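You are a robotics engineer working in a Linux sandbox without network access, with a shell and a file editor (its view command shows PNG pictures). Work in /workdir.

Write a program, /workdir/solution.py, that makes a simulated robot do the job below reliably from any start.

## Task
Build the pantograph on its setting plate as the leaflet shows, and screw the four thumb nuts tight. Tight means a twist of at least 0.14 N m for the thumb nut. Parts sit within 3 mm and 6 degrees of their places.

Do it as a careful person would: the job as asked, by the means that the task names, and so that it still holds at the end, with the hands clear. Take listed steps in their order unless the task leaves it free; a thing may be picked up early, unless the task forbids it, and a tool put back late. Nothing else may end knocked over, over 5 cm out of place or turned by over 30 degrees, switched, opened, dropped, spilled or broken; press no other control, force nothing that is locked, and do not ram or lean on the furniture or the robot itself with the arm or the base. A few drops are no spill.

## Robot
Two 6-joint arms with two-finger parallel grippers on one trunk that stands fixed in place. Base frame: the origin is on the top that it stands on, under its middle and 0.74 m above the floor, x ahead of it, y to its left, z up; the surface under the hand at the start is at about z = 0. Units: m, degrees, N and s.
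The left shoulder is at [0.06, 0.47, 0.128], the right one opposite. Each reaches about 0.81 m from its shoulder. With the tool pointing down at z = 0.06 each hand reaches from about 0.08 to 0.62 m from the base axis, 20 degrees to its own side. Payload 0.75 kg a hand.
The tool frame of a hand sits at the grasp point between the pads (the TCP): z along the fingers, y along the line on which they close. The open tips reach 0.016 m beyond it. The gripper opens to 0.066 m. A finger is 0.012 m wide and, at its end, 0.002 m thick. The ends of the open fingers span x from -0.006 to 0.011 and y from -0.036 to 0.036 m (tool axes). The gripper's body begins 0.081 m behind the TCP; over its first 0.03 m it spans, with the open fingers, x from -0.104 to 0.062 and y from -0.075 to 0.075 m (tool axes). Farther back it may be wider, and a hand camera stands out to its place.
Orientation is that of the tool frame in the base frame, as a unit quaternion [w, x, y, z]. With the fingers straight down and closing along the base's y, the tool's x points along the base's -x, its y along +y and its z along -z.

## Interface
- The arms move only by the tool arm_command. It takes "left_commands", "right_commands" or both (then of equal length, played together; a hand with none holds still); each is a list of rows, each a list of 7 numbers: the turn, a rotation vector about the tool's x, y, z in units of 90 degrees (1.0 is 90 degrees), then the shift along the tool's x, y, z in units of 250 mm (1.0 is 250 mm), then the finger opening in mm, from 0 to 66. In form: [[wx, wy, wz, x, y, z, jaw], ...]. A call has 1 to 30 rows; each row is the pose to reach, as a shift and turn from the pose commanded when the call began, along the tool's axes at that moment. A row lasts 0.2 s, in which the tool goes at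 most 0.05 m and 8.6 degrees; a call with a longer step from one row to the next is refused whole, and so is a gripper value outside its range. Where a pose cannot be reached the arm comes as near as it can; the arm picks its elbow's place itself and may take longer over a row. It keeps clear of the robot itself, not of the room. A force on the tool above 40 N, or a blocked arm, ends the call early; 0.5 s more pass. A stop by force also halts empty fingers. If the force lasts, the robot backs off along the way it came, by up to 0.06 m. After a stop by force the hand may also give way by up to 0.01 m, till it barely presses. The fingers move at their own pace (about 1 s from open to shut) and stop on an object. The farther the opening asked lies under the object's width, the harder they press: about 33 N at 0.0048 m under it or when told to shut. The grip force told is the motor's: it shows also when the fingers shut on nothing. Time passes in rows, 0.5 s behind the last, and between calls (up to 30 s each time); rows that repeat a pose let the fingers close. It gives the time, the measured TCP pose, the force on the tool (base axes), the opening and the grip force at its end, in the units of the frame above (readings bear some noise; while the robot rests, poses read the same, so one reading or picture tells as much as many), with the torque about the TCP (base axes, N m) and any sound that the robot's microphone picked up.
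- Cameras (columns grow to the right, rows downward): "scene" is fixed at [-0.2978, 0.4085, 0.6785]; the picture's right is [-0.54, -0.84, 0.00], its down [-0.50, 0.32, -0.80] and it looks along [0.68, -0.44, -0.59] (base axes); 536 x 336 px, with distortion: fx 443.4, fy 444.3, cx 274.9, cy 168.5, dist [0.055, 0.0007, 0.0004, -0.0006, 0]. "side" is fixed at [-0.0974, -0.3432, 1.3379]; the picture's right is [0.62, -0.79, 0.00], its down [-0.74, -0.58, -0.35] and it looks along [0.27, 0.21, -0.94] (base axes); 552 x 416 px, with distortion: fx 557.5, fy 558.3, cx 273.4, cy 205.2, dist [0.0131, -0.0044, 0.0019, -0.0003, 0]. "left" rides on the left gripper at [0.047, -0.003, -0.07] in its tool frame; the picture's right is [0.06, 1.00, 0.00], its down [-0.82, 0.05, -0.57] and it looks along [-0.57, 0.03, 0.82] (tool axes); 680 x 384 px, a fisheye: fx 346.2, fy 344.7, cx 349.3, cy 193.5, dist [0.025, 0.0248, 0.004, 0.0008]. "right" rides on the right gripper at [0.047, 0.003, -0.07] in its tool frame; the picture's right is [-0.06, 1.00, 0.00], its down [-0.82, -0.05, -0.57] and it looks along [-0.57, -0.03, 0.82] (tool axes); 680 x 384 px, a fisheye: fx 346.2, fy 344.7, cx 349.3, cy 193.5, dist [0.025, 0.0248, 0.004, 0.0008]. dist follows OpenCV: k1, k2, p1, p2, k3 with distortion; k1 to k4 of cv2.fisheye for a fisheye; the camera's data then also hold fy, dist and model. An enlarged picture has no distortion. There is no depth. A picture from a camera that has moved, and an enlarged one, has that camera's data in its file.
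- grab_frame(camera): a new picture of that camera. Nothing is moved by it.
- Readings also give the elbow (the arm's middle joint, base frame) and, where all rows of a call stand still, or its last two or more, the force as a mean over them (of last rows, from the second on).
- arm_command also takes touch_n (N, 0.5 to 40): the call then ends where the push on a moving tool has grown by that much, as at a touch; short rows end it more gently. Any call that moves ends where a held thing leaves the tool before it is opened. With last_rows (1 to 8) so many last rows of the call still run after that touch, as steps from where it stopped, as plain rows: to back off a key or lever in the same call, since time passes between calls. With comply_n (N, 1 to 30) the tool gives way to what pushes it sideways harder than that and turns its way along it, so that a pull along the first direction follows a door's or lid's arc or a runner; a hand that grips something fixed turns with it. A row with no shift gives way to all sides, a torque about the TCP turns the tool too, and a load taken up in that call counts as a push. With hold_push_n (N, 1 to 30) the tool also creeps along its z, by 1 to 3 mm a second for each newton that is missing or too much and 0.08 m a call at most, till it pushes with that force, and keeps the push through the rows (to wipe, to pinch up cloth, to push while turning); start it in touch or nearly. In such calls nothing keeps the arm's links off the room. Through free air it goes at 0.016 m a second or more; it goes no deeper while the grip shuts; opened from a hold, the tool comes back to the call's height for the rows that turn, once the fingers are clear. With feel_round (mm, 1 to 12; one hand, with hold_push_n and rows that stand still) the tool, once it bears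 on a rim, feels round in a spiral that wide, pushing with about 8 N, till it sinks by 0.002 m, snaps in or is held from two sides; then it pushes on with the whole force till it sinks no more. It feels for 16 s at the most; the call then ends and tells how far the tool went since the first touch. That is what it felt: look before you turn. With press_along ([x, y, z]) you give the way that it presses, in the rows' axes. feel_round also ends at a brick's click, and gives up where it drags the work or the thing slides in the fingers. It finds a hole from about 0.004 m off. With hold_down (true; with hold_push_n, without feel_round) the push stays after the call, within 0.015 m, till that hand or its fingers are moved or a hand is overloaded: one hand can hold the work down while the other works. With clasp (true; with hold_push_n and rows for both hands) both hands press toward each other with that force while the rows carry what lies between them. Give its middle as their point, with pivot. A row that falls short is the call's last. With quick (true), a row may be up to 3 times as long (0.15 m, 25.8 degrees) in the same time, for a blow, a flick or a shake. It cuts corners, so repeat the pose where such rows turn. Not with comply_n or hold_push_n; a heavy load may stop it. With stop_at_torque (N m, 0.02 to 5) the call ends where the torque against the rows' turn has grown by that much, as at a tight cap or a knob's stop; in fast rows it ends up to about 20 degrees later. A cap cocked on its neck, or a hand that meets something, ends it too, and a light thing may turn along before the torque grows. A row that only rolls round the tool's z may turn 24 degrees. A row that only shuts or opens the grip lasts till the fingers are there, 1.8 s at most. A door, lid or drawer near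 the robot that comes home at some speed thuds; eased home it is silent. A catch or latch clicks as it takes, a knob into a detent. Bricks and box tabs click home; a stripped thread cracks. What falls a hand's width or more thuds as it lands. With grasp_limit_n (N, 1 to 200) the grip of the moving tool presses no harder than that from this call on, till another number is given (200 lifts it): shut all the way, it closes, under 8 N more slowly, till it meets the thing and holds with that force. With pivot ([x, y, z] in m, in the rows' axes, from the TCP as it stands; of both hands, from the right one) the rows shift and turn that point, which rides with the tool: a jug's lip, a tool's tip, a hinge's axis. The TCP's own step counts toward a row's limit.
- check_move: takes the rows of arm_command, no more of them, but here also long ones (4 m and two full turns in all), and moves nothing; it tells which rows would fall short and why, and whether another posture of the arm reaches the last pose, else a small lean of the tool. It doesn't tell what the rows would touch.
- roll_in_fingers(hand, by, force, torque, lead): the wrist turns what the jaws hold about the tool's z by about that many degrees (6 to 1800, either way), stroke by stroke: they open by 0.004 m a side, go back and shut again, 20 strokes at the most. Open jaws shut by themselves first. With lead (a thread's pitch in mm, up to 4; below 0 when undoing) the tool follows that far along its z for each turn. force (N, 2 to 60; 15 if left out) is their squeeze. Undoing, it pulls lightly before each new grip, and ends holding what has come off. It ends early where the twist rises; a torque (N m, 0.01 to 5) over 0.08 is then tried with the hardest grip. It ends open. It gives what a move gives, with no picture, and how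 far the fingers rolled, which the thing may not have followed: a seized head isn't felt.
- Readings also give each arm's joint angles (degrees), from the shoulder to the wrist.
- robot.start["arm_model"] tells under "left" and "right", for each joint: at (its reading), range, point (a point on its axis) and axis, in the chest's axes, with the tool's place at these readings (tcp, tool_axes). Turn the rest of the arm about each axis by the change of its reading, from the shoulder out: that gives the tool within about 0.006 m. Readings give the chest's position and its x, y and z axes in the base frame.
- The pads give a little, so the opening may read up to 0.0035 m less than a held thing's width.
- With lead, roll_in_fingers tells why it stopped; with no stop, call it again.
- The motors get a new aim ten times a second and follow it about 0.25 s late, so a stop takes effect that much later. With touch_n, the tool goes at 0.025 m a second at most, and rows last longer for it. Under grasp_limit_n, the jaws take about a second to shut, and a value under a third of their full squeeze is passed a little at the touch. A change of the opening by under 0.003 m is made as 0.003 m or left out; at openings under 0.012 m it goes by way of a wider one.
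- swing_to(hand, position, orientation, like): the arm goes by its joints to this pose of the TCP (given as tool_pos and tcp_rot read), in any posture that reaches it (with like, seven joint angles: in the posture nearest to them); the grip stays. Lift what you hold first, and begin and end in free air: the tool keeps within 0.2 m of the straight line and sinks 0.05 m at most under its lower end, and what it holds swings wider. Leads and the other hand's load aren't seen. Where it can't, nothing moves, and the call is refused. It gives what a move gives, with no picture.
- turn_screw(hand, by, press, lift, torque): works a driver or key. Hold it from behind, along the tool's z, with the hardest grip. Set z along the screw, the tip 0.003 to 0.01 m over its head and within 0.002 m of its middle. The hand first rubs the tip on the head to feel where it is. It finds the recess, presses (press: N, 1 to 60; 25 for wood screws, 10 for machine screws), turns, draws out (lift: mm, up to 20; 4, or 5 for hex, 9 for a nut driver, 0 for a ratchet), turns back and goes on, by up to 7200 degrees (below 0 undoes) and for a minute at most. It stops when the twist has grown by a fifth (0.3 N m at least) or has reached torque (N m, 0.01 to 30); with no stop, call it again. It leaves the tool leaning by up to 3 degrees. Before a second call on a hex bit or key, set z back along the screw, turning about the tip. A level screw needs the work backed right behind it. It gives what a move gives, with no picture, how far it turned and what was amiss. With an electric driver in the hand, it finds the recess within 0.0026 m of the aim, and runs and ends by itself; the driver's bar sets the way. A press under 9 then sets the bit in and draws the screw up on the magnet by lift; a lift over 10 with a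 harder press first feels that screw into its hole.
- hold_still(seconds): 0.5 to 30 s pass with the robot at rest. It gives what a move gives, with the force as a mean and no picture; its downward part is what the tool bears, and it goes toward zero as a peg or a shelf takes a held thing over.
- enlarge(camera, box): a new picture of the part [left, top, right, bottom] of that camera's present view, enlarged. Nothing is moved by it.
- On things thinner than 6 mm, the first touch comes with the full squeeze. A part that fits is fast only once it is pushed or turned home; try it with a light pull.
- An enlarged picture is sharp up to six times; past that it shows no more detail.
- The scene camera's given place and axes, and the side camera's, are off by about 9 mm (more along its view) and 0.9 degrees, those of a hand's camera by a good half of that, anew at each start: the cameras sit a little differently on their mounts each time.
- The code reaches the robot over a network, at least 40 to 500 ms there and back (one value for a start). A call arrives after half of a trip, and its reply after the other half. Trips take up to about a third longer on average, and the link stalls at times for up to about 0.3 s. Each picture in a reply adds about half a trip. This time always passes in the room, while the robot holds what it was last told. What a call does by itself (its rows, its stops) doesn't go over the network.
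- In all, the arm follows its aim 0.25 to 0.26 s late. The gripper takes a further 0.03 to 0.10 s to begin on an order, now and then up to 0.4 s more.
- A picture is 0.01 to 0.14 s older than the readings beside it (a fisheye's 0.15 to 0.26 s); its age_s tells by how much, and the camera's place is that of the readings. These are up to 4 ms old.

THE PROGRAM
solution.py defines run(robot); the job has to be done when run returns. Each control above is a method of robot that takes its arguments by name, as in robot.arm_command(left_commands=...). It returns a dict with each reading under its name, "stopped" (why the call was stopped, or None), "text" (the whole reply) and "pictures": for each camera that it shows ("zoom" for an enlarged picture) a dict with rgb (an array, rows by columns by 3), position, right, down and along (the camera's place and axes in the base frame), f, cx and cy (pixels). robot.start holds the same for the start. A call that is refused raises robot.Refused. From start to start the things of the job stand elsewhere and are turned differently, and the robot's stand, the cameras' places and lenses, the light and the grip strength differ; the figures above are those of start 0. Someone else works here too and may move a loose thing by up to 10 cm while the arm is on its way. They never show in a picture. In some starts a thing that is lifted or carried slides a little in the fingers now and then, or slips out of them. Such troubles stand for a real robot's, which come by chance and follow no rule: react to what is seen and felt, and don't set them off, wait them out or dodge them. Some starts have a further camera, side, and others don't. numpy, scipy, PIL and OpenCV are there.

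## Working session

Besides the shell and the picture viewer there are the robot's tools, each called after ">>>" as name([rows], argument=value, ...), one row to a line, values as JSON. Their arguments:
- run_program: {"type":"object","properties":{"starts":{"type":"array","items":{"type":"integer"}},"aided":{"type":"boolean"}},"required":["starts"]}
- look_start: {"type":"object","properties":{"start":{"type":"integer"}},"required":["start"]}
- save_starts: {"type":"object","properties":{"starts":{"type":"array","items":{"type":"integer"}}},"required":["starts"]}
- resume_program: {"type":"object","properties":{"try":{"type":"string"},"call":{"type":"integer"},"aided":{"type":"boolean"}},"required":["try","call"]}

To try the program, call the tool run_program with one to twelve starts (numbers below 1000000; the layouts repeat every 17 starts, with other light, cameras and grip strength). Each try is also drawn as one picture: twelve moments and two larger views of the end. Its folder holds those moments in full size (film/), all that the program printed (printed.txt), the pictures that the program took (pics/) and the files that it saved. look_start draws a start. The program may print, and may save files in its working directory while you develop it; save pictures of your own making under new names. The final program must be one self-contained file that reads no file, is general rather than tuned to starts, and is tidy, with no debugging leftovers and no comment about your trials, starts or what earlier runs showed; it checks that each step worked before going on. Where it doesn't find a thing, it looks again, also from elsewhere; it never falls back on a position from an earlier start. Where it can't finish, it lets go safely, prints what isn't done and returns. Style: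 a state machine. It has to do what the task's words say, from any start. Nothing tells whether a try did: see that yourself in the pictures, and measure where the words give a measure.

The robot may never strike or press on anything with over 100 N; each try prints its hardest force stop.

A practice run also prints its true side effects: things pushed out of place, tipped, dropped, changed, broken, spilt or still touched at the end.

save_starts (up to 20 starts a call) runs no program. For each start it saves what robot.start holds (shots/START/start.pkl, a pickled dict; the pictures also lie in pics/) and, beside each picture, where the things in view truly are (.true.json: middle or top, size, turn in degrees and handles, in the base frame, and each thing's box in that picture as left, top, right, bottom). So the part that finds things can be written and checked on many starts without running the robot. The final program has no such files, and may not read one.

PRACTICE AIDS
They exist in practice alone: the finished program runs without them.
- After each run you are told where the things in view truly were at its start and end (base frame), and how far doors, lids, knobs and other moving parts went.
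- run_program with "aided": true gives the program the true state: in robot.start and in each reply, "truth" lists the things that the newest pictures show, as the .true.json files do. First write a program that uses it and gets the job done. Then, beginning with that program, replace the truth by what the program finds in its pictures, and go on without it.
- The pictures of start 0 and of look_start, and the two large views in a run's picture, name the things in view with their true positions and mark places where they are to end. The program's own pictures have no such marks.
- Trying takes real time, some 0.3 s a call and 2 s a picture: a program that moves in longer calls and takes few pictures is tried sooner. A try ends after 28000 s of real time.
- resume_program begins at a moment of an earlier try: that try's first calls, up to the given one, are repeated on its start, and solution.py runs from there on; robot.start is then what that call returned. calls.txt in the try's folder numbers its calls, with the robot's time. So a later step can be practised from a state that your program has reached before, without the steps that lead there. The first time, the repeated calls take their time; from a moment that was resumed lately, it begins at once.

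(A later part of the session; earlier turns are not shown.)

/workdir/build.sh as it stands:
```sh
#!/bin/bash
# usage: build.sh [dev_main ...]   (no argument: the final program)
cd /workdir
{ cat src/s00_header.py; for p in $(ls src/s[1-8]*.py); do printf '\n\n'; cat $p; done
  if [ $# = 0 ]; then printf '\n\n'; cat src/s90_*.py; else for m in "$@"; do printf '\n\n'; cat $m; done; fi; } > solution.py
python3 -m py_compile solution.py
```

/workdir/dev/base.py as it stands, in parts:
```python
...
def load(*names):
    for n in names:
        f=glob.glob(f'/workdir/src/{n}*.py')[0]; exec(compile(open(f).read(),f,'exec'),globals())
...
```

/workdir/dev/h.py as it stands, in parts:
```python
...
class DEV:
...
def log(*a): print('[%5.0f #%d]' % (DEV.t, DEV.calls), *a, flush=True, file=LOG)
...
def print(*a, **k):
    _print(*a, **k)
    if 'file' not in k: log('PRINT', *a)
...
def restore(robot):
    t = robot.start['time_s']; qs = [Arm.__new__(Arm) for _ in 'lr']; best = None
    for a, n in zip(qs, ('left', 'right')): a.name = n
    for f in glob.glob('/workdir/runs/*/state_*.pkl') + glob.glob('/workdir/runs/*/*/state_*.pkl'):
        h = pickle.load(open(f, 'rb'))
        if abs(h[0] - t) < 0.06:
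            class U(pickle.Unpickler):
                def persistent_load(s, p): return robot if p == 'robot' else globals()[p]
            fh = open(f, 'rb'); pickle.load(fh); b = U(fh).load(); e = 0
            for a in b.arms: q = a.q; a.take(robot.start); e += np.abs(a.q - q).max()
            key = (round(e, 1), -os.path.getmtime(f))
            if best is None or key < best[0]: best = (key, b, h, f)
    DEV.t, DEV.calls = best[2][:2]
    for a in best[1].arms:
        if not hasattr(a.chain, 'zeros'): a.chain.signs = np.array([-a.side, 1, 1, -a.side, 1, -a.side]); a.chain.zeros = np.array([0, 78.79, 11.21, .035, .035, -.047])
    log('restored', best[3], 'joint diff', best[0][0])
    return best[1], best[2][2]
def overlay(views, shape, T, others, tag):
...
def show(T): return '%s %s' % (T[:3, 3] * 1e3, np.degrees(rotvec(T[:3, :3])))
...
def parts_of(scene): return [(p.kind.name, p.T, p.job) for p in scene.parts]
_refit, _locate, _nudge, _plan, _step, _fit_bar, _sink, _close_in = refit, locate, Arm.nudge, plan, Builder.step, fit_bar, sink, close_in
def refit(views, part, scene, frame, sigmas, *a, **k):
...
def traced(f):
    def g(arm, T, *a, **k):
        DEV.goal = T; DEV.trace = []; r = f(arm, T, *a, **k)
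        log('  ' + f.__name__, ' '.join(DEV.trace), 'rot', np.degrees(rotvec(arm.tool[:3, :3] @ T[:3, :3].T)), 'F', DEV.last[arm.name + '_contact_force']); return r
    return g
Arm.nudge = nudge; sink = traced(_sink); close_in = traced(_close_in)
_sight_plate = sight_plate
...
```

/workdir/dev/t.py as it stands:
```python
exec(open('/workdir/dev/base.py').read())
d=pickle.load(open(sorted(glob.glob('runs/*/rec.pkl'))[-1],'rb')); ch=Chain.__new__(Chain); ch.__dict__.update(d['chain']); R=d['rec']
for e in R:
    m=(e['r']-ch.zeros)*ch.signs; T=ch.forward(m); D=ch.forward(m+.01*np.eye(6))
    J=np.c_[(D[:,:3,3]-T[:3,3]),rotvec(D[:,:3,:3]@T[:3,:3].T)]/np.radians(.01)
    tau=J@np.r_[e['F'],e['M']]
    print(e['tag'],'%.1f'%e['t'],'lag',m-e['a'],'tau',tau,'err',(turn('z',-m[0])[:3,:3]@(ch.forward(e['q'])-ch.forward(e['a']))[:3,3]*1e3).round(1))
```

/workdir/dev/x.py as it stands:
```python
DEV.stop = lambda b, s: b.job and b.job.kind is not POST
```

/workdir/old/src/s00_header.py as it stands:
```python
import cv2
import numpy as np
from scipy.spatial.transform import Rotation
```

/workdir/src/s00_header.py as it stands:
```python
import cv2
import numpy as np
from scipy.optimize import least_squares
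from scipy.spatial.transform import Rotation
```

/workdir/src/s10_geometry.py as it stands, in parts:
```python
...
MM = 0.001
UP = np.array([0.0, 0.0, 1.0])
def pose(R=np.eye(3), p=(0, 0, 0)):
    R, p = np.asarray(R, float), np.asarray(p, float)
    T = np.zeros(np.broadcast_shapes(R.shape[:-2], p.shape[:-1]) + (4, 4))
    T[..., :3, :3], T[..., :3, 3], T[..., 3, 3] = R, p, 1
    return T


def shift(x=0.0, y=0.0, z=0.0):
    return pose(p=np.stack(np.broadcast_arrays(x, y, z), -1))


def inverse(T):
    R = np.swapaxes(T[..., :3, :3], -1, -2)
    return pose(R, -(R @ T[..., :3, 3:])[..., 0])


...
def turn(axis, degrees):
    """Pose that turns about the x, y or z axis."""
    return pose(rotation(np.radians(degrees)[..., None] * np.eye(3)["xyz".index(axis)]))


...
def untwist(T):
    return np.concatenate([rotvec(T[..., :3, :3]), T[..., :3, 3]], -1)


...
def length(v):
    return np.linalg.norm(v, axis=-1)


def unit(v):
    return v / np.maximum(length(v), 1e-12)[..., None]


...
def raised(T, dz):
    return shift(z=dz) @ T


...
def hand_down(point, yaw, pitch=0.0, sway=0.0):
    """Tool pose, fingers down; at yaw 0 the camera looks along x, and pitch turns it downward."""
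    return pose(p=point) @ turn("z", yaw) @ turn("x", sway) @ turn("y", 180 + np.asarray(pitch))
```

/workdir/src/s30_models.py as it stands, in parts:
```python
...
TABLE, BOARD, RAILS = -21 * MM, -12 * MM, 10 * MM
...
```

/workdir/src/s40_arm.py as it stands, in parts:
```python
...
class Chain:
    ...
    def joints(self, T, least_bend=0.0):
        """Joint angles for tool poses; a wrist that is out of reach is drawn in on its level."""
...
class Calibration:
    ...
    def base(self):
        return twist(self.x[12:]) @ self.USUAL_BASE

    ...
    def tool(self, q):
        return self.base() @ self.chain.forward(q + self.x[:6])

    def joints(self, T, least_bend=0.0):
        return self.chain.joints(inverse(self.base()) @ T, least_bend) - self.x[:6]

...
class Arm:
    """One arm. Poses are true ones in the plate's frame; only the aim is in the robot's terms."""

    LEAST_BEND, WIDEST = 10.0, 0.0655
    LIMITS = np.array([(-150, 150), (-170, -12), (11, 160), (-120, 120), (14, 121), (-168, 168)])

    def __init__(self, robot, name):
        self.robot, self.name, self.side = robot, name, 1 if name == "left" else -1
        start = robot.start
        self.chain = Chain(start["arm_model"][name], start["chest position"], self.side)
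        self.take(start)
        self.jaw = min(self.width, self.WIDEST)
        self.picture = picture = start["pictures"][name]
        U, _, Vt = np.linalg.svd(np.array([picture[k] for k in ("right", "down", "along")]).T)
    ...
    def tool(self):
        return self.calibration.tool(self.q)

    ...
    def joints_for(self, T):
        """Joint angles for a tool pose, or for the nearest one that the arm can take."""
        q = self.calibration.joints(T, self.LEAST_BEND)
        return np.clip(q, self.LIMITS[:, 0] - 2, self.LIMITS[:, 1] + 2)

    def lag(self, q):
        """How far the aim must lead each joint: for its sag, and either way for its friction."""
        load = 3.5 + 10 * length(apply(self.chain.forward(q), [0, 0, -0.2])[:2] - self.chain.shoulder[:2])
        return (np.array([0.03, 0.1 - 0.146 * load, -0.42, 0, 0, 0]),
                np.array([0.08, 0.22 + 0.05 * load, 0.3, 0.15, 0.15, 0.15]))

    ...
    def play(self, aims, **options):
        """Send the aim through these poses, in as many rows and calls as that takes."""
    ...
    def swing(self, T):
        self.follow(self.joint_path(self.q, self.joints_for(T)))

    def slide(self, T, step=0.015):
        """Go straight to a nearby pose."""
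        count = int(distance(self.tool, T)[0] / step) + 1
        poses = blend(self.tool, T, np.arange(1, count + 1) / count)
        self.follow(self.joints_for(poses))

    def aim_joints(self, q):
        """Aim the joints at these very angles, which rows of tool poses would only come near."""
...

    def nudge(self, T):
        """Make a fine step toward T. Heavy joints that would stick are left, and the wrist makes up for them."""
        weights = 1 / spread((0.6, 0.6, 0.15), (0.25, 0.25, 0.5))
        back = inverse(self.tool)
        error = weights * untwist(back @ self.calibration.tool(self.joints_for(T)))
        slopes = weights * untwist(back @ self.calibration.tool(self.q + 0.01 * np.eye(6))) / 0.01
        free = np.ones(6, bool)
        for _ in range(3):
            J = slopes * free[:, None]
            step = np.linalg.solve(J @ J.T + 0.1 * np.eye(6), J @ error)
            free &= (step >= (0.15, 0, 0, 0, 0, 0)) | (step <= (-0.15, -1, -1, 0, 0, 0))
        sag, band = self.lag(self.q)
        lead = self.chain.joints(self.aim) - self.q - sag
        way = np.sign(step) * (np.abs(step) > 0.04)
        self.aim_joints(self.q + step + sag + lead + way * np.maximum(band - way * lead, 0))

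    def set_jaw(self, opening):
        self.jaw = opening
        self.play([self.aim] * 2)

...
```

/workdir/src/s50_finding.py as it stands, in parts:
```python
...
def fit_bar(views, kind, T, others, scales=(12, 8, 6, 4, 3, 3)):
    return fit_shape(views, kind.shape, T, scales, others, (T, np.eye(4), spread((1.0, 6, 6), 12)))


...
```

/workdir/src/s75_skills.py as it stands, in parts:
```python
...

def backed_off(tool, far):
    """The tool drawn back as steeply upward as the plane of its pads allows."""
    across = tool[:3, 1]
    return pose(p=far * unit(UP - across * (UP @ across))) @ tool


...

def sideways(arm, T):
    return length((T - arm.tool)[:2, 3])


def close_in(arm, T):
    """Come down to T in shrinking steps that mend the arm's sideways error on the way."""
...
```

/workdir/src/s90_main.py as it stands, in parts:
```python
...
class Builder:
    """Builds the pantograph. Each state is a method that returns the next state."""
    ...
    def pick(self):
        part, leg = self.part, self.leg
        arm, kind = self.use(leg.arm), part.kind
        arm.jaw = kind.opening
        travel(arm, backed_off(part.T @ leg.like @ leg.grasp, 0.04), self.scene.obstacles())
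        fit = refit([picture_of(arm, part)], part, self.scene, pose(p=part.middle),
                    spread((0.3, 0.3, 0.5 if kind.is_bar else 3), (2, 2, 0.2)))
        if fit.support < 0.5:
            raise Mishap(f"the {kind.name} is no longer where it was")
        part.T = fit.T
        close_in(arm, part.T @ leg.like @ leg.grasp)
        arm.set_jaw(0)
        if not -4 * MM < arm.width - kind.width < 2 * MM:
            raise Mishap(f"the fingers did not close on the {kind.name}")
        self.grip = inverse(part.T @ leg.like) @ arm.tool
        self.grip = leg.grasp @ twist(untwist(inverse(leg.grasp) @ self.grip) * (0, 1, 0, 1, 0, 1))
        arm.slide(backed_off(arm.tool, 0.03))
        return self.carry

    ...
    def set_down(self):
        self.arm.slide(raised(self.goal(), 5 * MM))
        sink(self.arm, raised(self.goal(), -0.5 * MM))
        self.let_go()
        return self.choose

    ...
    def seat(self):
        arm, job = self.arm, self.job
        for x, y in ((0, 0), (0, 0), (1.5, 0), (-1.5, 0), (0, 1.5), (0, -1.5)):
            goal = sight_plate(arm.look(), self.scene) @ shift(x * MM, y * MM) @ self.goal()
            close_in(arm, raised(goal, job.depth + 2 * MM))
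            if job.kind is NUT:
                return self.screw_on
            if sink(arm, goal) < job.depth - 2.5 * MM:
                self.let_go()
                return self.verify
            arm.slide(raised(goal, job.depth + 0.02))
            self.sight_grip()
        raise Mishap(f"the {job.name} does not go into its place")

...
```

```bash
cd /workdir; python3 dev/t.py | awk 'NR<=82 || (NR>110)' | sed 's/  */ /g'
```

```text
same0 5.3 lag [-0.23 0. 0.65 0.06 -0.27 0.01] tau [ 0.2 -1.58 -1.15 0.17 -0.02 -0.01] err [-1.3 -1.5 -2.9]
same0 6.1 lag [-0.23 0. 0.65 0.06 -0.27 0.01] tau [-0.64 -1.88 -1.42 -0.2 -0.11 0.01] err [-1.3 -1.5 -2.9]
same0 6.8 lag [-0.23 0. 0.65 0.06 -0.27 0.01] tau [-0.32 -1.6 -1.28 -0.08 -0.12 -0.03] err [-1.3 -1.5 -2.9]
same0 7.6 lag [-0.23 0. 0.65 0.06 -0.27 0.01] tau [-0.22 -1.7 -1.41 -0. -0.21 -0. ] err [-1.3 -1.5 -2.9]
down0 8.4 lag [-0.13 0.09 0.4 0.06 -0.2 0.11] tau [-0.16 -1.86 -1.25 0.03 0.03 -0.02] err [-0.7 -1.1 -3.6]
down0 9.2 lag [-0.13 0.07 0.64 0.06 -0.23 0.11] tau [-0. -1.23 -1.49 0.07 -0.53 -0.03] err [-1.3 -1. -4.5]
down0 9.9 lag [-0.13 0.15 0.3 0.06 -0.06 0.11] tau [ 0.22 -1.35 -0.68 0.17 0.28 -0.01] err [-0.9 -1. -2.8]
down0 12.0 lag [-0.13 0.15 0.7 0.06 -0.26 0.11] tau [ 0.07 -1.26 -1.56 0.09 -0.58 0.02] err [-1.5 -1.1 -4.8]
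down0 12.8 lag [-0.13 0.12 0.36 0.06 -0.09 0.11] tau [-0.24 -1.78 -1.36 -0.06 -0.13 -0.01] err [-1. -1.1 -3.1]
down0 13.5 lag [-0.13 0.1 0.52 0.06 -0.23 0.11] tau [-0.5 -1.3 -0.56 -0.13 0.36 0.02] err [-1. -0.9 -3.2]
down0 14.3 lag [-0.13 0.07 0.39 0.06 -0.17 0.11] tau [-0.26 -1.68 -1.33 -0.02 -0.15 -0.01] err [-0.9 -1. -2.9]
down0 16.3 lag [-0.13 0.07 0.69 0.06 -0.37 0.11] tau [-0.31 -1.69 -1.54 -0.01 -0.33 -0.02] err [-1.4 -0.9 -4.6]
down0 17.1 lag [-0.13 0.03 0.46 0.06 -0.11 0.11] tau [ 0.15 -1.85 -1.38 0.13 -0.11 -0.02] err [-1.1 -1. -2.8]
down0 17.9 lag [-0.13 0.1 0.34 0.06 -0.15 0.11] tau [ 0.54 -1.45 -1.16 0.31 -0.1 0.02] err [-0.8 -0.9 -2.5]
down0 18.6 lag [-0.13 0.06 0.42 0.06 -0.2 0.11] tau [ 0.23 -1.4 -0.96 0.17 0.05 0.01] err [-1. -0.8 -3.2]
down0 20.7 lag [-0.13 0.16 0.42 0.06 -0.2 0.11] tau [ 0.16 -1.97 -1.29 0.17 0.06 -0. ] err [-1. -0.8 -3.2]
down0 21.5 lag [-0.13 0.12 0.51 0.06 -0.14 0.11] tau [-0.2 -1.45 -0.72 0. 0.26 -0.01] err [-1.5 -0.8 -3.5]
down0 22.2 lag [-0.13 0.07 0.5 0.06 -0.19 0.11] tau [-0.29 -2.15 -1.54 -0.04 -0.08 0.05] err [-0.9 -0.8 -3.2]
down0 23.0 lag [-0.13 0.13 0.4 0.06 -0.24 0.11] tau [-0.16 -1.6 -1.18 -0.02 -0.06 -0.02] err [-1.2 -0.8 -3. ]
down0 25.1 lag [-0.13 0.13 0.4 0.06 -0.24 0.11] tau [-0.13 -1.58 -1.36 0.03 -0.2 -0. ] err [-1.2 -0.8 -3. ]
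down0 25.9 lag [-0.13 0.18 0.4 0.06 -0.19 0.11] tau [-0.02 -1.84 -1.22 0.06 0.04 -0. ] err [-0.7 -0.9 -3.2]
down0 26.6 lag [-0.13 0.12 0.71 0.06 -0.35 0.11] tau [-0.11 -1.95 -1.75 0.01 -0.38 -0.02] err [-1.5 -0.8 -4.6]
j5_0 27.4 lag [-0.13 0.12 0.71 0.06 -0.35 -0.04] tau [-0.28 -1.66 -1.35 -0.04 -0.16 -0. ] err [-1.5 -0.8 -4.6]
j5_0 28.1 lag [-0.13 0.32 0.71 -0.04 -0.35 -0.09] tau [-0.2 0.07 1.91 0.01 1.47 -0. ] err [-1.8 -1.1 -6.3]
j5_0 28.9 lag [-0.13 0.32 0.71 -0.04 -0.25 -0.24] tau [-0.6 0.46 2.35 -0.11 1.67 0.02] err [-2.1 -0.9 -6.8]
j5_0 29.7 lag [-0.13 0.32 0.71 0.06 -0.05 0.01] tau [-0.38 0.17 2.29 -0.22 1.78 -0.04] err [-2.7 -0.7 -6.7]
j5_0 30.4 lag [-0.13 0.42 0.71 0.06 0.05 -0.14] tau [-0.13 1.4 3.56 -0.14 2.25 -0.02] err [-2.9 -0.6 -7.1]
j5_0 31.2 lag [-0.13 0.42 0.71 0.06 0.05 -0.29] tau [-0.09 0.71 3.14 -0.13 2.22 0.01] err [-2.9 -0.6 -7.1]
j5_0 32.0 lag [-0.13 0.42 0.71 0.06 0.05 -0.44] tau [-0.08 1.44 3.51 -0.09 2.18 -0.03] err [-2.9 -0.6 -7.1]
j5_0 32.7 lag [-0.13 0.42 0.71 0.06 0.05 -0.29] tau [-0.3 0.95 3.16 -0.19 2.15 0. ] err [-2.9 -0.6 -7.1]
j5_0 33.5 lag [-0.13 0.42 0.71 0.06 0.05 -0.14] tau [-0.45 1.62 3.62 -0.24 2.21 -0.03] err [-2.9 -0.6 -7.1]
j5_0 34.3 lag [-0.13 0.42 0.71 0.06 0.05 0.01] tau [-0.01 1.69 3.41 0.01 2.15 -0.05] err [-2.9 -0.6 -7.1]
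j5_0 35.0 lag [-0.13 0.42 0.71 0.06 0.05 0.16] tau [-0. 0.8 2.96 0.01 2.19 0.01] err [-2.9 -0.6 -7.1]
j5_0 35.8 lag [-0.13 0.42 0.71 0.06 0.05 0.01] tau [0.29 0.53 2.57 0.13 1.99 0.01] err [-2.9 -0.6 -7.1]
j5_0 36.5 lag [-0.13 0.42 0.71 0.06 0.05 0.16] tau [-0.1 0.61 2.57 -0.06 1.94 -0.02] err [-2.9 -0.6 -7.1]
j5_0 37.3 lag [-0.13 0.42 0.71 0.06 0.05 0.01] tau [-0.12 0.79 2.84 -0. 2.09 -0. ] err [-2.9 -0.6 -7.1]
j3_0 38.1 lag [-0.13 0.42 0.71 -0.09 0.05 0.01] tau [-0.53 -0. 0.63 -0.21 0.65 -0.01] err [-2.9 -1.1 -7.1]
j3_0 38.8 lag [-0.13 0.42 0.71 -0.24 0.05 0.01] tau [ 0.06 -0.03 1.57 0.06 1.45 0.01] err [-2.9 -1.5 -7.1]
j3_0 39.6 lag [-0.03 0.42 0.71 -0.19 -0.15 0.01] tau [ 0.2 -1.1 -0.5 0. 0.3 -0.04] err [-2.4 -1.4 -7.1]
j3_0 40.4 lag [-0.03 0.42 0.71 -0.24 -0.25 0.01] tau [ 0.36 -0.2 0.94 0.08 0.83 -0. ] err [-1.9 -1.3 -7.1]
j3_0 41.1 lag [-0.03 0.52 0.61 -0.29 0.05 0.01] tau [-0.07 1.83 4.02 -0.12 2.44 -0.02] err [-2.8 -1.6 -8. ]
j3_0 41.9 lag [-0.03 0.52 0.61 -0.24 0.05 0.01] tau [-0.08 -0.14 1.05 -0.14 1.13 -0.04] err [-3. -1.3 -8.1]
j3_0 42.6 lag [-0.03 0.52 0.61 -0.39 0.05 0.01] tau [-0.47 -0.48 0.24 -0.25 0.64 -0.04] err [-2.7 -1.8 -8.1]
j3_0 43.4 lag [-0.03 0.52 0.61 -0.24 0.05 0.01] tau [-0.06 -0.25 0.51 -0.07 0.74 -0.01] err [-2.7 -1.3 -8.1]
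j3_0 44.2 lag [-0.03 0.52 0.61 -0.09 -0.05 0.01] tau [-0.21 -0.92 -0.71 -0.19 0.03 -0. ] err [-2.6 -0.8 -8.1]
j3_0 44.9 lag [-0.03 0.52 0.61 0.06 -0.05 0.01] tau [-0.14 0.29 1.34 -0.03 1.01 -0.02] err [-2.6 -0.3 -8.1]
j3_0 45.7 lag [-0.03 0.52 0.61 0.21 -0.05 0.01] tau [ 0.1 0.89 2.61 0.04 1.79 -0.01] err [-2.6 0.2 -8.1]
j3_0 46.5 lag [-0.03 0.52 0.51 0.06 0.15 0.11] tau [ 0.24 0.98 3.53 0.17 2.46 -0.01] err [-2.7 -0.3 -7.6]
j3_0 47.2 lag [-0.03 0.62 0.41 0.21 0.25 0.11] tau [0.28 1.35 3.43 0.17 2.17 0.03] err [-2.7 0.1 -7.6]
j3_0 48.0 lag [-0.03 0.62 0.41 0.36 0.25 0.11] tau [0.22 1.11 3.41 0.13 2.25 0.01] err [-2.7 0.6 -7.6]
j4_0 48.8 lag [-0.03 0.62 0.41 0.36 0.1 0.11] tau [0.1 1.06 3.16 0.1 2.07 0.05] err [-2.2 0.6 -7.6]
j4_0 49.5 lag [-0.03 0.62 0.41 0.36 -0.05 0.11] tau [ 0.23 -0.88 -0.56 0.24 -0.01 0.07] err [-1.6 0.6 -7.6]
j4_0 50.3 lag [-0.03 0.62 0.41 0.36 -0.2 0.11] tau [ 0.26 -0.4 -0.31 0.16 -0.09 0.01] err [-1.1 0.6 -7.6]
j4_0 51.0 lag [-0.13 0.62 0.41 0.06 -0.35 0.21] tau [-0.08 -0.89 -1.14 0.02 -0.62 -0.05] err [-0.5 -0.5 -7.7]
j4_0 51.8 lag [-0.03 0.62 0.41 -0.04 -0.1 0.01] tau [-0.15 0.57 1.89 0.03 1.21 -0.01] err [-1.8 -0.7 -7.8]
j4_0 52.6 lag [-0.03 0.62 0.41 -0.04 -0.15 0.01] tau [ 0.27 -0.22 0.54 0.16 0.47 0.02] err [-1.3 -0.6 -7.8]
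j4_0 53.3 lag [-0.03 0.62 0.41 0.06 -0.1 0.01] tau [ 0.19 0.49 2.07 -0.01 1.41 -0.02] err [-1.8 -0.3 -7.7]
j4_0 54.1 lag [-0.03 0.62 0.41 0.06 0.05 0.01] tau [-0.19 0.8 2.22 -0.18 1.39 -0.02] err [-2.3 -0.3 -7.7]
j4_0 54.9 lag [-0.03 0.62 0.41 0.06 0.2 0.01] tau [ 0.22 0.13 1.22 0.08 1.02 -0.01] err [-2.8 -0.3 -7.7]
j4_0 55.6 lag [-0.03 0.62 0.41 0.06 0.35 0.01] tau [-0.19 1.16 3.56 -0.08 2.45 0.02] err [-3.2 -0.3 -7.6]
j4_0 56.4 lag [-0.03 0.62 0.41 -0.04 0.2 0.11] tau [-0.18 -1.03 -0.69 0. 0.09 0.01] err [-2.6 -0.8 -7.7]
j4_0 57.1 lag [-0.03 0.62 0.41 -0.04 0.35 0.11] tau [ 0.15 -0.49 -0.07 0.11 0.32 -0.02] err [-3.1 -0.8 -7.7]
j4_0 57.9 lag [-0.03 0.62 0.41 -0.04 0.5 0.11] tau [0.05 1.01 3.06 0.12 2.22 0.02] err [-3.6 -0.8 -7.7]
j4_0 58.7 lag [-0.03 0.62 0.41 0.06 0.15 0.11] tau [-0.33 -0.1 0.34 -0.23 0.5 0. ] err [-2.5 -0.3 -7.5]
same1 61.8 lag [-0.01 0.62 0.98 0.12 -0.32 0.07] tau [-0.32 -1.19 -1.34 -0.02 -1.07 -0.03] err [ -0.8 0.8 -10.6]
same1 62.6 lag [-0.01 0.62 0.98 0.12 -0.32 0.07] tau [-0.1 0.67 0.71 -0.03 0.58 -0.04] err [ -0.8 0.8 -10.6]
same1 63.3 lag [-0.01 0.62 0.98 0.12 -0.32 0.07] tau [ 0.29 0.34 0.73 0.17 0.88 -0.02] err [ -0.8 0.8 -10.6]
same1 64.1 lag [-0.01 0.62 0.98 0.12 -0.32 0.07] tau [ 0.47 -0.06 0.45 0.17 0.78 -0.04] err [ -0.8 0.8 -10.6]
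down1 64.9 lag [-0.01 0.42 0.98 0.12 -0.22 0.08] tau [ 0.16 -0.72 -0.39 0.1 0.04 -0.02] err [-1.3 0.8 -8.6]
down1 65.6 lag [-0.01 0.22 1.48 0.13 -0.52 0.09] tau [ 0.28 -1.54 -1.58 0.18 -1.14 -0.02] err [-1.1 0.7 -9.4]
down1 66.4 lag [-0.01 0.02 1.48 0.13 -0.52 0.1 ] tau [ 0.43 -1.14 -0.78 0.22 -0.21 -0.02] err [-1.5 0.7 -7.5]
down1 68.4 lag [-0.01 0.02 1.48 0.13 -0.52 0.1 ] tau [ 0.12 -0.8 -0.63 0.1 -0.25 -0.04] err [-1.5 0.7 -7.5]
down1 69.2 lag [-0.01 0.11 1.28 0.13 -0.31 0.11] tau [ 0.35 0.89 1.75 0.12 2. -0.05] err [-1.6 0.8 -7.4]
down1 70.0 lag [ 0.09 -0.09 1.68 0.14 -0.71 0.12] tau [ 0.09 -1.77 -1.42 0.12 -0.7 -0.01] err [-1.2 0.8 -7.7]
down1 70.7 lag [ 0.09 -0.29 1.68 0.14 -0.51 0.13] tau [-0.17 -0.27 0.46 0.01 1. -0.02] err [-1.8 0.8 -5.8]
down1 72.8 lag [ 0.09 -0.29 1.68 0.14 -0.51 0.13] tau [ 0.19 -1. 0.15 0.15 1.11 -0.02] err [-1.8 0.8 -5.8]
down1 73.5 lag [ 0.09 0.01 1.48 0.14 -0.31 0.14] tau [ 0.42 0.9 1.83 0.19 2.16 -0.03] err [-2.1 0.8 -7.1]
down1 74.3 lag [ 0.09 -0.19 1.48 0.15 -0.61 0.15] tau [-0.17 -1.54 -1.08 0.03 -0.37 -0.03] err [-0.9 0.8 -5.7]
down1 75.1 lag [ 0.09 -0.19 1.48 0.15 -0.51 0.16] tau [-0.35 -0.62 0.53 -0.07 1.38 -0.02] err [-1.7 0.9 -6.4]
down1 77.1 lag [ 0.09 -0.19 1.48 0.15 -0.51 0.16] tau [ 0.41 -0.51 0.58 0.2 1.37 -0.02] err [-1.7 0.9 -6.4]
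down1 77.9 lag [ 0.09 0.11 1.38 0.15 -0.51 0.17] tau [ 0.38 -1.25 -0.85 0.2 -0.26 -0. ] err [-1.1 1. -8.3]
down1 78.7 lag [ 0.09 -0.09 1.58 0.16 -0.61 0.18] tau [ 0.03 -1.63 -1.12 0.14 -0.36 0. ] err [-1.6 1.1 -6.9]
j3_1 102.1 lag [ 0.09 2.01 0.98 0.11 -0.21 -0.09] tau [ 0.01 -1.23 -3.23 0.1 -3.99 -0.03] err [ -2.4 1.1 -24. ]
j3_1 102.9 lag [ 0.09 1.91 -0.12 0.26 0.29 -0.09] tau [0.11 1.95 1.64 0.09 0.96 0.01] err [ -1.5 1.4 -17.7]
j3_1 103.6 lag [ 0.09 1.91 -0.32 0.41 0.39 -0.09] tau [-0.1 1.95 1.81 -0.03 1.23 -0. ] err [ -1.4 2.1 -16.8]
j3_1 104.4 lag [ 0.09 1.91 -0.62 -0.14 0.59 -0.09] tau [ 0.14 1.69 1.41 0.13 0.81 -0. ] err [ -1.3 0.1 -15.6]
j4_1 105.2 lag [ 0.09 1.91 0.58 -0.14 -0.06 -0.19] tau [-0.11 -0.77 -2.6 0.07 -3.41 0.01] err [ -2.1 0.2 -21.9]
j4_1 105.9 lag [ 0.09 1.81 1.18 -0.14 -0.51 -0.19] tau [-0.54 -0.8 -2.96 -0.22 -3.9 0.02] err [ -2. -0. -23.5]
j4_1 106.7 lag [ 0.09 1.71 0.38 -0.14 0.04 -0.19] tau [0.33 1.61 1.41 0.04 0.85 0.03] err [ -1.7 -0.1 -18.7]
j4_1 107.5 lag [ 0.09 1.71 0.38 -0.14 -0.01 -0.19] tau [-0.56 1.56 0.91 -0.28 0.12 0.02] err [ -1.2 -0.1 -18.8]
j4_1 108.2 lag [ 0.09 1.51 1.58 -0.14 -0.66 -0.19] tau [-0.5 -1.35 -3.31 -0.2 -3.96 0.03] err [ -2.2 0.1 -23.3]
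j4_1 109.0 lag [ 0.09 1.41 0.48 -0.14 0.09 -0.19] tau [-0.08 1.92 1.88 -0.14 1.35 -0.02] err [ -1.9 0.1 -15.8]
j4_1 109.8 lag [ 0.09 1.41 0.48 -0.14 -0.06 -0.19] tau [-0.01 1.54 1.17 -0.09 0.56 0.01] err [ -1.4 0.1 -15.7]
j4_1 110.5 lag [ 0.09 1.41 0.48 -0.14 0.09 -0.19] tau [-0.06 1.25 1.1 -0.1 0.69 0.02] err [ -1.9 0.1 -15.7]
j4_1 111.3 lag [ 0.09 1.31 -0.92 -0.14 0.84 -0.19] tau [-0.11 0.45 1.76 -0.14 2.42 0.04] err [-1. 0.1 -8.7]
j4_1 112.0 lag [ 0.09 2.31 -2.92 -0.14 2.09 -0.19] tau [ 0.24 1.4 2.05 -0.02 2.21 0.02] err [-0.9 0. -8.2]
j4_1 112.8 lag [ 0.09 2.51 -0.32 -0.14 0.44 0.11] tau [-0.15 -0.71 -2.44 -0.05 -3.27 0.01] err [ -2. -0.1 -23.3]
j4_1 113.6 lag [ 0.09 2.51 -0.22 -0.14 0.49 0.11] tau [-0.39 -0.5 -2.57 -0.16 -3.63 0.02] err [ -2.5 -0.1 -23.6]
j4_1 114.3 lag [ 0.09 2.51 -0.92 -0.14 0.94 0.11] tau [-0.07 1.44 1.12 -0.13 0.57 0.02] err [ -2.3 0.1 -19.7]
j4_1 115.1 lag [ 0.09 1.91 0.98 -0.14 -0.21 0.11] tau [-0.05 -0.88 -2.93 0.11 -3.8 0.02] err [ -2.6 -0. -23.4]
```

```bash
cd /workdir; cat > dev/e1.py <<'EOF'
import pickle
np.set_printoptions(precision=1, suppress=True, linewidth=250, floatmode='fixed')
def run(robot):
    a = Arm(robot, 'right'); rng = np.random.default_rng(int(robot.start['right_tool_pos'][0] * 1e4)); f = open('out.txt', 'w'); rec = []
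    Arm(robot, 'left').swing(shift(-0.34, 0, TABLE) @ hand_down((0.30, 0.50, 0.25), 0))
    a.calibration.USUAL_BASE = np.eye(4); F = a.chain.forward
    for r, lean in ((0.45, 0), (0.54, 0), (0.58, 3), (0.62, 10)):
      for rep in range(2):
        for mode in ('rows', 'slow', 'swing'):
            h = rng.uniform(50, 62)
            T = hand_down((0.06 + r * np.cos(np.radians(h)), -0.47 + r * np.sin(np.radians(h)), 0.08), h, -lean) @ turn('z', rng.uniform(-90, 90))
            a.swing(shift(*rng.uniform(-.03, .0, 2), 0.04) @ T)
            goal = a.joints_for(T); sag, band = a.lag(goal); way = np.array([1, 1, 1, -1, -1, 1])
            aim = goal + sag + way * band; wind = np.array([0.6, 2.2, 3, -1.6, -4, 1.0]); errs = []
            def err(G=T): e = untwist(inverse(G) @ a.tool); return np.r_[turn('z', -h)[:3, :3] @ (a.tool - G)[:3, 3] * 1e3, np.degrees(e[2])]
            for k in range(3):
                if mode == 'swing': a.aim_joints(aim - wind); a.aim_joints(aim)
                else: a.play([F(aim - s * wind) for s in ((1, 1, 1, .6, .25, 0, 0) if mode == 'rows' else (1, 1, 1, .7, .45, .25, .15, .1, .05, 0, 0))])
                errs.append(err())
                if k < 2: aim = aim + goal - a.q
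            for k in range(2):
                G = raised(T, -0.003 * (k + 1)); new = a.joints_for(G); step = new - goal; goal = new
                if mode == 'swing': a.aim_joints(aim + step)
                else: a.play([F(aim + step / 2), F(aim + step), F(aim + step)])
                aim = aim + step; errs.append(err(G))
            print(r, mode, 'j2 %.0f' % goal[2], *errs, file=f, flush=True); rec.append((r, mode, errs))
    pickle.dump(rec, open('rec.pkl', 'wb'))
EOF
./build.sh dev/e1.py; cat > dev/t.py <<'EOF'
exec(open('/workdir/dev/base.py').read())
fs=sorted(glob.glob('runs/*/rec.pkl')); n=fs[-1][:8]; R=sum((pickle.load(open(f,'rb')) for f in fs if f.startswith(n)),[])
for m in dict.fromkeys(e[1] for e in R):
    E=np.array([e[2] for e in R if e[1]==m]); print(m,len(E)); print(np.sqrt((E**2).mean(0)).T)
EOF
```

```text
(no output)
```

>>> run_program(starts=[7,0])

```text
start 7: the program ran to its end; ended at 283 s after 174 calls; force stops 0; side effects: none; picture: runs/022_start7/film.png
truly, at the start (base frame, m): long bar middle [0.33, 0.373, 0.035], turned 1.0 degrees; short bar middle [0.332, 0.278, 0.035], turned 1.0 degrees; pencil bar middle [0.319, 0.325, 0.043], turned 1.0 degrees; short bar middle [0.329, 0.421, 0.035], turned 1.0 degrees; joint post middle [0.196, -0.191, 0.028], turned -174.0 degrees; joint post middle [0.327, -0.332, 0.028], turned 170.0 degrees; joint post middle [0.478, -0.335, 0.028], turned 16.0 degrees; joint post middle [0.349, -0.188, 0.028], turned -154.0 degrees; thumb nut middle [0.25, -0.333, 0.015], turned 105.0 degrees; thumb nut middle [0.138, -0.23, 0.006], turned -76.0 degrees; thumb nut middle [0.369, -0.34, 0.015], turned -126.0 degrees; thumb nut middle [0.408, -0.158, 0.015], turned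 -178.0 degrees; setting plate middle [0.336, 0.043, 0.026], turned -89.0 degrees; pantograph board middle [0.336, 0.043, 0.016], turned -89.0 degrees; pantograph leaflet middle [0.611, 0.07, 0.133], turned -87.0 degrees
truly, at the end (base frame, m): long bar middle [0.33, 0.373, 0.035], turned 1.0 degrees; short bar middle [0.332, 0.278, 0.035], turned 1.0 degrees; pencil bar middle [0.319, 0.325, 0.043], turned 1.0 degrees; short bar middle [0.329, 0.421, 0.035], turned 1.0 degrees; joint post middle [0.196, -0.191, 0.028], turned -174.0 degrees; joint post middle [0.327, -0.332, 0.028], turned 170.0 degrees; joint post middle [0.478, -0.335, 0.028], turned 16.0 degrees; joint post middle [0.349, -0.188, 0.028], turned -154.0 degrees; thumb nut middle [0.25, -0.333, 0.015], turned 105.0 degrees; thumb nut middle [0.138, -0.23, 0.006], turned -76.0 degrees; thumb nut middle [0.369, -0.34, 0.015], turned -126.0 degrees; thumb nut middle [0.408, -0.158, 0.015], turned -178.0 degrees; setting plate middle [0.336, 0.043, 0.026], turned -89.0 degrees; pantograph board middle [0.336, 0.043, 0.016], turned -89.0 degrees; pantograph leaflet middle [0.611, 0.07, 0.133], turned -87.0 degrees

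start 0: the program ran to its end; ended at 288 s after 176 calls; force stops 0; side effects: none; picture: runs/022_start0/film.png
truly, at the start (base frame, m): long bar middle [0.328, 0.284, 0.035], turned 7.0 degrees; short bar middle [0.339, 0.19, 0.035], turned 7.0 degrees; pencil bar middle [0.321, 0.235, 0.043], turned 7.0 degrees; short bar middle [0.322, 0.332, 0.035], turned 7.0 degrees; joint post middle [0.221, -0.201, 0.024], turned -130.0 degrees; joint post middle [0.497, -0.295, 0.028], turned 8.0 degrees; joint post middle [0.353, -0.448, 0.028], turned 46.0 degrees; joint post middle [0.298, -0.264, 0.028], turned -164.0 degrees; thumb nut middle [0.306, -0.433, 0.015], turned -64.0 degrees; thumb nut middle [0.264, -0.321, 0.015], turned -24.0 degrees; thumb nut middle [0.455, -0.33, 0.015], turned 84.0 degrees; thumb nut middle [0.554, -0.3, 0.011], turned 155.0 degrees; setting plate middle [0.366, -0.044, 0.026], turned -83.0 degrees; pantograph board middle [0.366, -0.044, 0.016], turned -83.0 degrees; pantograph leaflet middle [0.631, -0.028, 0.133], turned -83.0 degrees
truly, at the end (base frame, m): long bar middle [0.328, 0.284, 0.035], turned 7.0 degrees; short bar middle [0.339, 0.19, 0.035], turned 7.0 degrees; pencil bar middle [0.321, 0.235, 0.043], turned 7.0 degrees; short bar middle [0.322, 0.332, 0.035], turned 7.0 degrees; joint post middle [0.221, -0.201, 0.024], turned -130.0 degrees; joint post middle [0.497, -0.295, 0.028], turned 8.0 degrees; joint post middle [0.353, -0.448, 0.028], turned 46.0 degrees; joint post middle [0.298, -0.264, 0.028], turned -164.0 degrees; thumb nut middle [0.306, -0.433, 0.015], turned -64.0 degrees; thumb nut middle [0.264, -0.321, 0.015], turned -24.0 degrees; thumb nut middle [0.455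, -0.33, 0.015], turned 84.0 degrees; thumb nut middle [0.554, -0.3, 0.011], turned 155.0 degrees; setting plate middle [0.366, -0.044, 0.026], turned -83.0 degrees; pantograph board middle [0.366, -0.044, 0.016], turned -83.0 degrees; pantograph leaflet middle [0.631, -0.028, 0.133], turned -83.0 degrees
```

```bash
cd /workdir; python3 dev/t.py; sort -k2,2 -s runs/022_start7/out.txt | sed 's/  */ /g'
```

```text
rows 16
[[1.04 0.73 1.05 0.99 1.03]
 [0.71 0.59 0.83 0.75 0.72]
 [2.48 2.   2.04 1.73 4.07]
 [0.15 0.2  0.17 0.17 0.17]]
slow 16
[[0.79 0.68 0.7  0.64 0.62]
 [0.88 0.67 0.62 0.64 0.58]
 [1.88 1.47 1.37 2.1  2.96]
 [0.19 0.19 0.22 0.22 0.24]]
swing 16
[[0.72 0.57 0.42 0.54 0.68]
 [0.46 0.42 0.38 0.51 0.48]
 [2.02 2.81 2.6  1.57 2.97]
 [0.14 0.18 0.18 0.18 0.18]]
0.45 rows j2 77 [-1.1 0.1 0.1 0.3] [ 0.4 -0.4 0.0 -0.3] [-1.1 -1.8 -1.2 0.1] [-0.4 -1.0 -0.4 0.1] [-0.1 -1.1 -0.6 0.1]
0.45 rows j2 77 [ 0.7 0.4 2.3 -0.0] [-0.4 -0.1 0.1 0.2] [ 0.3 -0.5 -0.0 -0.0] [ 0.5 -0.7 -0.3 -0.0] [ 0.8 -0.4 0.0 -0.0]
0.54 rows j2 45 [ 0.5 -0.2 0.8 0.2] [ 0.8 -1.1 0.0 -0.4] [-0.9 -0.7 -0.8 0.4] [-0.6 0.5 1.3 0.4] [-0.4 0.5 1.7 0.4]
0.54 rows j2 45 [-1.3 -0.8 -0.7 0.1] [-0.8 1.3 1.6 -0.2] [ 1.9 -1.3 1.0 0.4] [ 1.2 -0.8 0.7 0.4] [ 2.4 -0.7 1.3 0.4]
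0.58 rows j2 28 [0.2 0.1 2.3 0.1] [-0.7 0.6 -1.5 -0.2] [-0.3 -0.7 0.2 -0.1] [-0.0 -0.8 -0.5 -0.1] [-0.5 -0.6 -3.1 -0.1]
0.58 rows j2 28 [ 0.2 -1.7 2.3 -0.1] [1.2 0.1 0.0 0.3] [-2.6 0.7 -2.2 -0.1] [-2.5 0.6 -1.5 -0.2] [-1.9 0.7 -0.5 -0.2]
0.62 rows j2 12 [-2.0 -0.6 -7.0 -0.2] [0.2 0.1 4.7 0.2] [-0.0 1.7 -6.1 -0.0] [ 0.0 1.8 -3.9 -0.0] [ -0.4 1.8 -12.0 -0.0]
0.62 rows j2 12 [-1.1 0.3 -1.9 0.1] [-0.5 -0.4 -4.3 0.1] [-1.1 -0.1 -0.2 -0.1] [-0.9 -0.2 -2.4 -0.1] [-1.8 0.1 -9.5 -0.1]
0.45 slow j2 77 [ 0.0 -0.8 -0.8 0.1] [-0.2 0.3 0.6 0.0] [ 0.2 -0.3 -1.2 0.0] [ 0.4 -0.3 -0.4 0.0] [-0.0 -0.2 -1.2 0.0]
0.45 slow j2 77 [ 0.6 -1.0 1.8 0.2] [ 0.7 0.5 -0.9 -0.2] [-1.4 -0.4 0.1 0.2] [-1.1 -0.2 0.1 0.3] [-0.9 -0.0 1.1 0.3]
0.54 slow j2 45 [ 0.3 -1.1 1.4 0.3] [-0.9 1.3 0.0 -0.1] [-0.1 -1.2 -2.5 -0.1] [ 0.4 0.5 -1.7 -0.1] [ 0.4 0.8 -1.2 -0.1]
0.54 slow j2 45 [-0.7 -0.6 0.8 0.1] [1.8 0.3 1.0 0.1] [-0.1 0.5 -0.1 -0.4] [-0.0 0.7 0.3 -0.4] [-1.3 0.4 -1.1 -0.5]
0.58 slow j2 28 [-0.5 0.3 1.9 0.2] [-0.4 0.2 -3.9 -0.2] [ 0.5 -1.0 -0.7 -0.1] [-0.4 -1.1 -3.0 -0.1] [-0.9 -0.8 -5.3 -0.1]
0.58 slow j2 28 [-0.6 -0.4 0.4 -0.1] [-0.3 1.1 1.4 0.0] [ 0.1 -1.5 -3.1 0.3] [-0.1 -1.7 -2.2 0.3] [ 0.8 -1.6 -0.9 0.3]
0.62 slow j2 12 [-1.6 -1.2 -3.4 0.0] [-0.3 0.5 -0.7 0.0] [-1.5 -0.3 1.3 0.1] [ 0.1 -0.5 2.7 0.1] [-0.5 -0.3 -0.9 0.1]
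0.62 slow j2 12 [-0.9 -1.3 -3.6 0.0] [-0.9 1.3 -0.1 0.3] [ 0.6 -0.3 0.6 -0.2] [ 0.9 -0.3 2.7 -0.2] [-0.1 -0.4 -9.3 -0.2]
0.45 swing j2 77 [0.4 0.1 2.4 0.0] [-0.3 -0.6 -0.0 0.1] [-0.0 -0.7 -0.1 0.1] [ 0.6 0.4 -0.4 -0.1] [ 0.5 0.3 -0.2 -0.1]
0.45 swing j2 77 [ 0.5 -0.0 2.3 0.0] [ 0.4 -0.3 0.4 0.0] [-0.5 0.3 -0.1 -0.1] [-0.2 0.7 -0.1 -0.1] [-0.4 0.4 -0.5 -0.1]
0.54 swing j2 45 [-0.3 -0.6 2.0 0.0] [0.3 0.4 0.6 0.0] [ 0.6 -0.0 0.0 0.1] [ 0.6 -0.2 -0.5 0.1] [ 0.4 -0.0 -0.3 0.0]
0.54 swing j2 45 [ 0.1 -0.7 2.3 0.3] [-0.0 0.0 0.0 -0.1] [ 0.1 -0.1 -0.0 0.1] [-0.3 0.5 -0.9 0.0] [ 0.5 0.8 -0.9 0.0]
0.58 swing j2 28 [ 0.1 -0.7 2.2 0.0] [ 0.0 -0.2 0.4 0.1] [-0.3 0.5 -2.6 -0.2] [-0.2 0.7 -0.9 -0.2] [-0.3 0.7 -1.7 -0.2]
0.58 swing j2 28 [-0.3 -0.1 2.5 -0.1] [ 0.4 -0.6 -0.7 0.4] [ 0.1 0.7 0.7 -0.1] [-0.0 0.9 -0.4 -0.3] [-0.5 0.9 -1.7 -0.3]
0.62 swing j2 12 [-1.4 -0.1 -0.5 0.2] [ 0.3 -0.4 2.5 -0.3] [-0.6 0.2 -0.2 0.2] [-0.7 0.6 -3.8 0.2] [-0.5 0.7 -8.1 0.2]
0.62 swing j2 12 [-0.7 -0.2 1.8 -0.1] [ -1.0 -0.2 -10.2 0.1] [-0.3 -0.0 9.1 0.1] [-0.9 0.2 -0.1 0.2] [-1.5 -0.0 -6.7 0.2]
```

```bash
cd /workdir; python3 - <<'EOF'
p='src/s40_arm.py'; s=open(p).read()
old=s[s.index('    def nudge(self, T):'):s.index('    def set_jaw')]
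new='''    def settle(self, T, tolerance):
        """Land on a nearby pose, each joint from the same side every time, till the tool is there."""
        goal = self.joints_for(T)
        sag, band = self.lag(goal)
        aim = goal + sag + np.sign(self.RUN_UP) * band
        for _ in range(5):
            self.aim_joints(aim - self.RUN_UP)
            self.aim_joints(aim)
            if length((T - self.tool)[:2, 3]) < tolerance:
                break
            aim = aim + 0.6 * (goal - self.q)
            tolerance *= 1.2

    def sink(self, T, up=UP):
        """Come straight down to T, or till the tool bears on something; gives how far short that is."""
        def height():
            return (self.tool - T)[:3, 3] @ up

        def joints_at(level):
            return self.joints_for(pose(p=level * up) @ T)

        level = height()
        lead = np.where([0, 1, 1, 0, 1, 0], self.chain.joints(self.aim), self.q) - joints_at(level)
        while height() > 0.7 * MM and height() - level < 4.5 * MM:
            level -= np.clip(height(), 1.5 * MM, 3.5 * MM)
            self.aim_joints(joints_at(level) + lead)
        return height()

'''
s=s.replace(old,new)
s=s.replace('''    LEAST_BEND, WIDEST = 10.0, 0.0655
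''','''    LEAST_BEND, WIDEST = 10.0, 0.0655
    RUN_UP = np.array([0.6, 2.2, 3.0, -1.6, -4.0, 1.0])  # enough to cross each joint's friction
''')
open(p,'w').write(s)

p='src/s75_skills.py'; s=open(p).read()
s=s[:s.index('def sideways')].rstrip()+'\n'
s=s.replace('''def backed_off(tool, far):
    """The tool drawn back as steeply upward as the plane of its pads allows."""
    across = tool[:3, 1]
    return pose(p=far * unit(UP - across * (UP @ across))) @ tool
''','''def way_out(tool):
    """The steepest way up in the plane of the pads."""
    return unit(UP - tool[:3, 1] * tool[2, 1])


def backed_off(tool, far):
    return pose(p=far * way_out(tool)) @ tool
''')
open(p,'w').write(s)

p='src/s90_main.py'; s=open(p).read()
s=s.replace('''        close_in(arm, part.T @ leg.like @ leg.grasp)
''','''        tool = part.T @ leg.like @ leg.grasp
        arm.settle(backed_off(tool, 0.011), 1.2 * MM)
        arm.sink(tool, way_out(tool))
''')
s=s.replace('''        self.arm.slide(raised(self.goal(), 5 * MM))
        sink(self.arm, raised(self.goal(), -0.5 * MM))
''','''        self.arm.settle(raised(self.goal(), 8 * MM), 3 * MM)
        self.arm.sink(raised(self.goal(), -1 * MM))
''')
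s=s.replace('''            close_in(arm, raised(goal, job.depth + 2 * MM))
''','''            arm.settle(raised(goal, job.depth + 4 * MM), 0.5 * MM)
''')
s=s.replace("if sink(arm, goal) < job.depth - 2.5 * MM:","if arm.sink(goal) < job.depth - 2.5 * MM:")
open(p,'w').write(s)

p='dev/h.py'; s=open(p).read()
s=s.replace("_refit, _locate, _nudge, _plan, _step, _fit_bar, _sink, _close_in = refit, locate, Arm.nudge, plan, Builder.step, fit_bar, sink, close_in","_refit, _locate, _nudge, _plan, _step, _fit_bar = refit, locate, Arm.aim_joints, plan, Builder.step, fit_bar")
s=s.replace("Arm.nudge = nudge; sink = traced(_sink); close_in = traced(_close_in)","Arm.aim_joints = nudge; Arm.sink = traced(Arm.sink); Arm.settle = traced(Arm.settle)")
s=s.replace("log('  ' + f.__name__, ' '.join(DEV.trace),","log('  ' + f.__name__, ' '.join(DEV.trace[1::2] if f.__name__ == 'settle' else DEV.trace), 'j2 %.0f' % arm.q[2],")
s+='''def fit_bar(views, kind, T, others, *a):
    f = _fit_bar(views, kind, T, others, *a)
    if DEV.state == 'inspect':
        log('  fit_bar', kind.name, 'sup %.2f n %d' % (f.support, f.count), show(T), '->', show(f.T)); overlay(views, kind.shape, f.T, others, 'bar')
    return f
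'''
open(p,'w').write(s)
EOF
echo "DEV.stop = lambda b, s: b.job and b.job.kind is NUT" > dev/x.py; ./build.sh src/s90_main.py dev/h.py dev/x.py; ls runs/018_start7/state* | tail -3; tail -2 runs/018_start7/calls.txt
```

```text
runs/018_start7/state_0210_verify.pkl
runs/018_start7/state_0215_choose.pkl
runs/018_start7/state_0215_inspect.pkl
214 315.4 s arm_command
215 315.5 s grab_frame
```

>>> resume_program(try="018_start7", call=215)

```text
start 7: the program crashed; ended at 316 s after 0 calls; force stops 0; side effects: none; picture: runs/023_start7/film.png
truly, at the start (base frame, m): long bar middle [0.33, 0.373, 0.035], turned 1.0 degrees; short bar middle [0.332, 0.278, 0.035], turned 1.0 degrees; pencil bar middle [0.319, 0.325, 0.043], turned 1.0 degrees; short bar middle [0.329, 0.421, 0.035], turned 1.0 degrees; joint post middle [0.196, -0.191, 0.028], turned -174.0 degrees; joint post middle [0.327, -0.332, 0.028], turned 170.0 degrees; joint post middle [0.478, -0.335, 0.028], turned 16.0 degrees; joint post middle [0.349, -0.188, 0.028], turned -154.0 degrees; thumb nut middle [0.25, -0.333, 0.015], turned 105.0 degrees; thumb nut middle [0.138, -0.23, 0.006], turned -76.0 degrees; thumb nut middle [0.369, -0.34, 0.015], turned -126.0 degrees; thumb nut middle [0.408, -0.158, 0.015], turned -178.0 degrees; setting plate middle [0.336, 0.043, 0.026], turned -89.0 degrees; pantograph board middle [0.336, 0.043, 0.016], turned -89.0 degrees; pantograph leaflet middle [0.611, 0.07, 0.133], turned -87.0 degrees
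truly, at the end (base frame, m): long bar middle [0.33, 0.373, 0.035], turned 1.0 degrees; short bar middle [0.332, 0.278, 0.035], turned 1.0 degrees; pencil bar middle [0.319, 0.325, 0.043], turned 1.0 degrees; short bar middle [0.329, 0.421, 0.035], turned 1.0 degrees; joint post middle [0.338, -0.032, 0.034], turned -179.0 degrees; joint post middle [0.334, 0.118, 0.034], turned -89.0 degrees; joint post middle [0.252, 0.042, 0.034], turned 91.0 degrees; joint post middle [0.419, 0.044, 0.034], turned -89.0 degrees; thumb nut middle [0.25, -0.333, 0.015], turned 105.0 degrees; thumb nut middle [0.138, -0.23, 0.006], turned -76.0 degrees; thumb nut middle [0.369, -0.34, 0.015], turned -126.0 degrees; thumb nut middle [0.408, -0.158, 0.015], turned -178.0 degrees; setting plate middle [0.336, 0.043, 0.026], turned -89.0 degrees; pantograph board middle [0.336, 0.043, 0.016], turned -89.0 degrees; pantograph leaflet middle [0.611, 0.07, 0.133], turned -87.0 degrees
Traceback (most recent call last):
  File "solution.py", line 1865, in run
    if robot.start['time_s'] > 0: b, state = restore(robot)
                                             ~~~~~~~^^^^^^^
  File "solution.py", line 1807, in restore
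    DEV.t, DEV.calls = best[2][:2]
                       ~~~~^^^
TypeError: 'NoneType' object is not subscriptable
```

```bash
cd /workdir; cut -c1-230 $(ls -d runs/*/ | tail -1)log.txt
```

```text
(no output)
```

```bash
cd /workdir; sed -i 's/if abs(h\[0\] - t) < 0.06:/if abs(h[0] - t) < 1.5:/; s/key = (round(e, 1), -os.path.getmtime(f))/key = (round(e \/ 2), round(abs(h[0] - t), 1), -os.path.getmtime(f))/; s/.joint diff., best\[0\]\[0\]/"key", best[0][:2]/' dev/h.py; ./build.sh src/s90_main.py dev/h.py dev/x.py; cat > lg <<'EOF'
#!/bin/bash
# show the dev log of the newest run (or of runs/$1*)
d=$(ls -d /workdir/runs/${1}*/ | tail -1); cut -c1-${2:-210} ${d}log.txt | sed 's/  */ /g'
EOF
chmod +x lg
```

```text
(no output)
```

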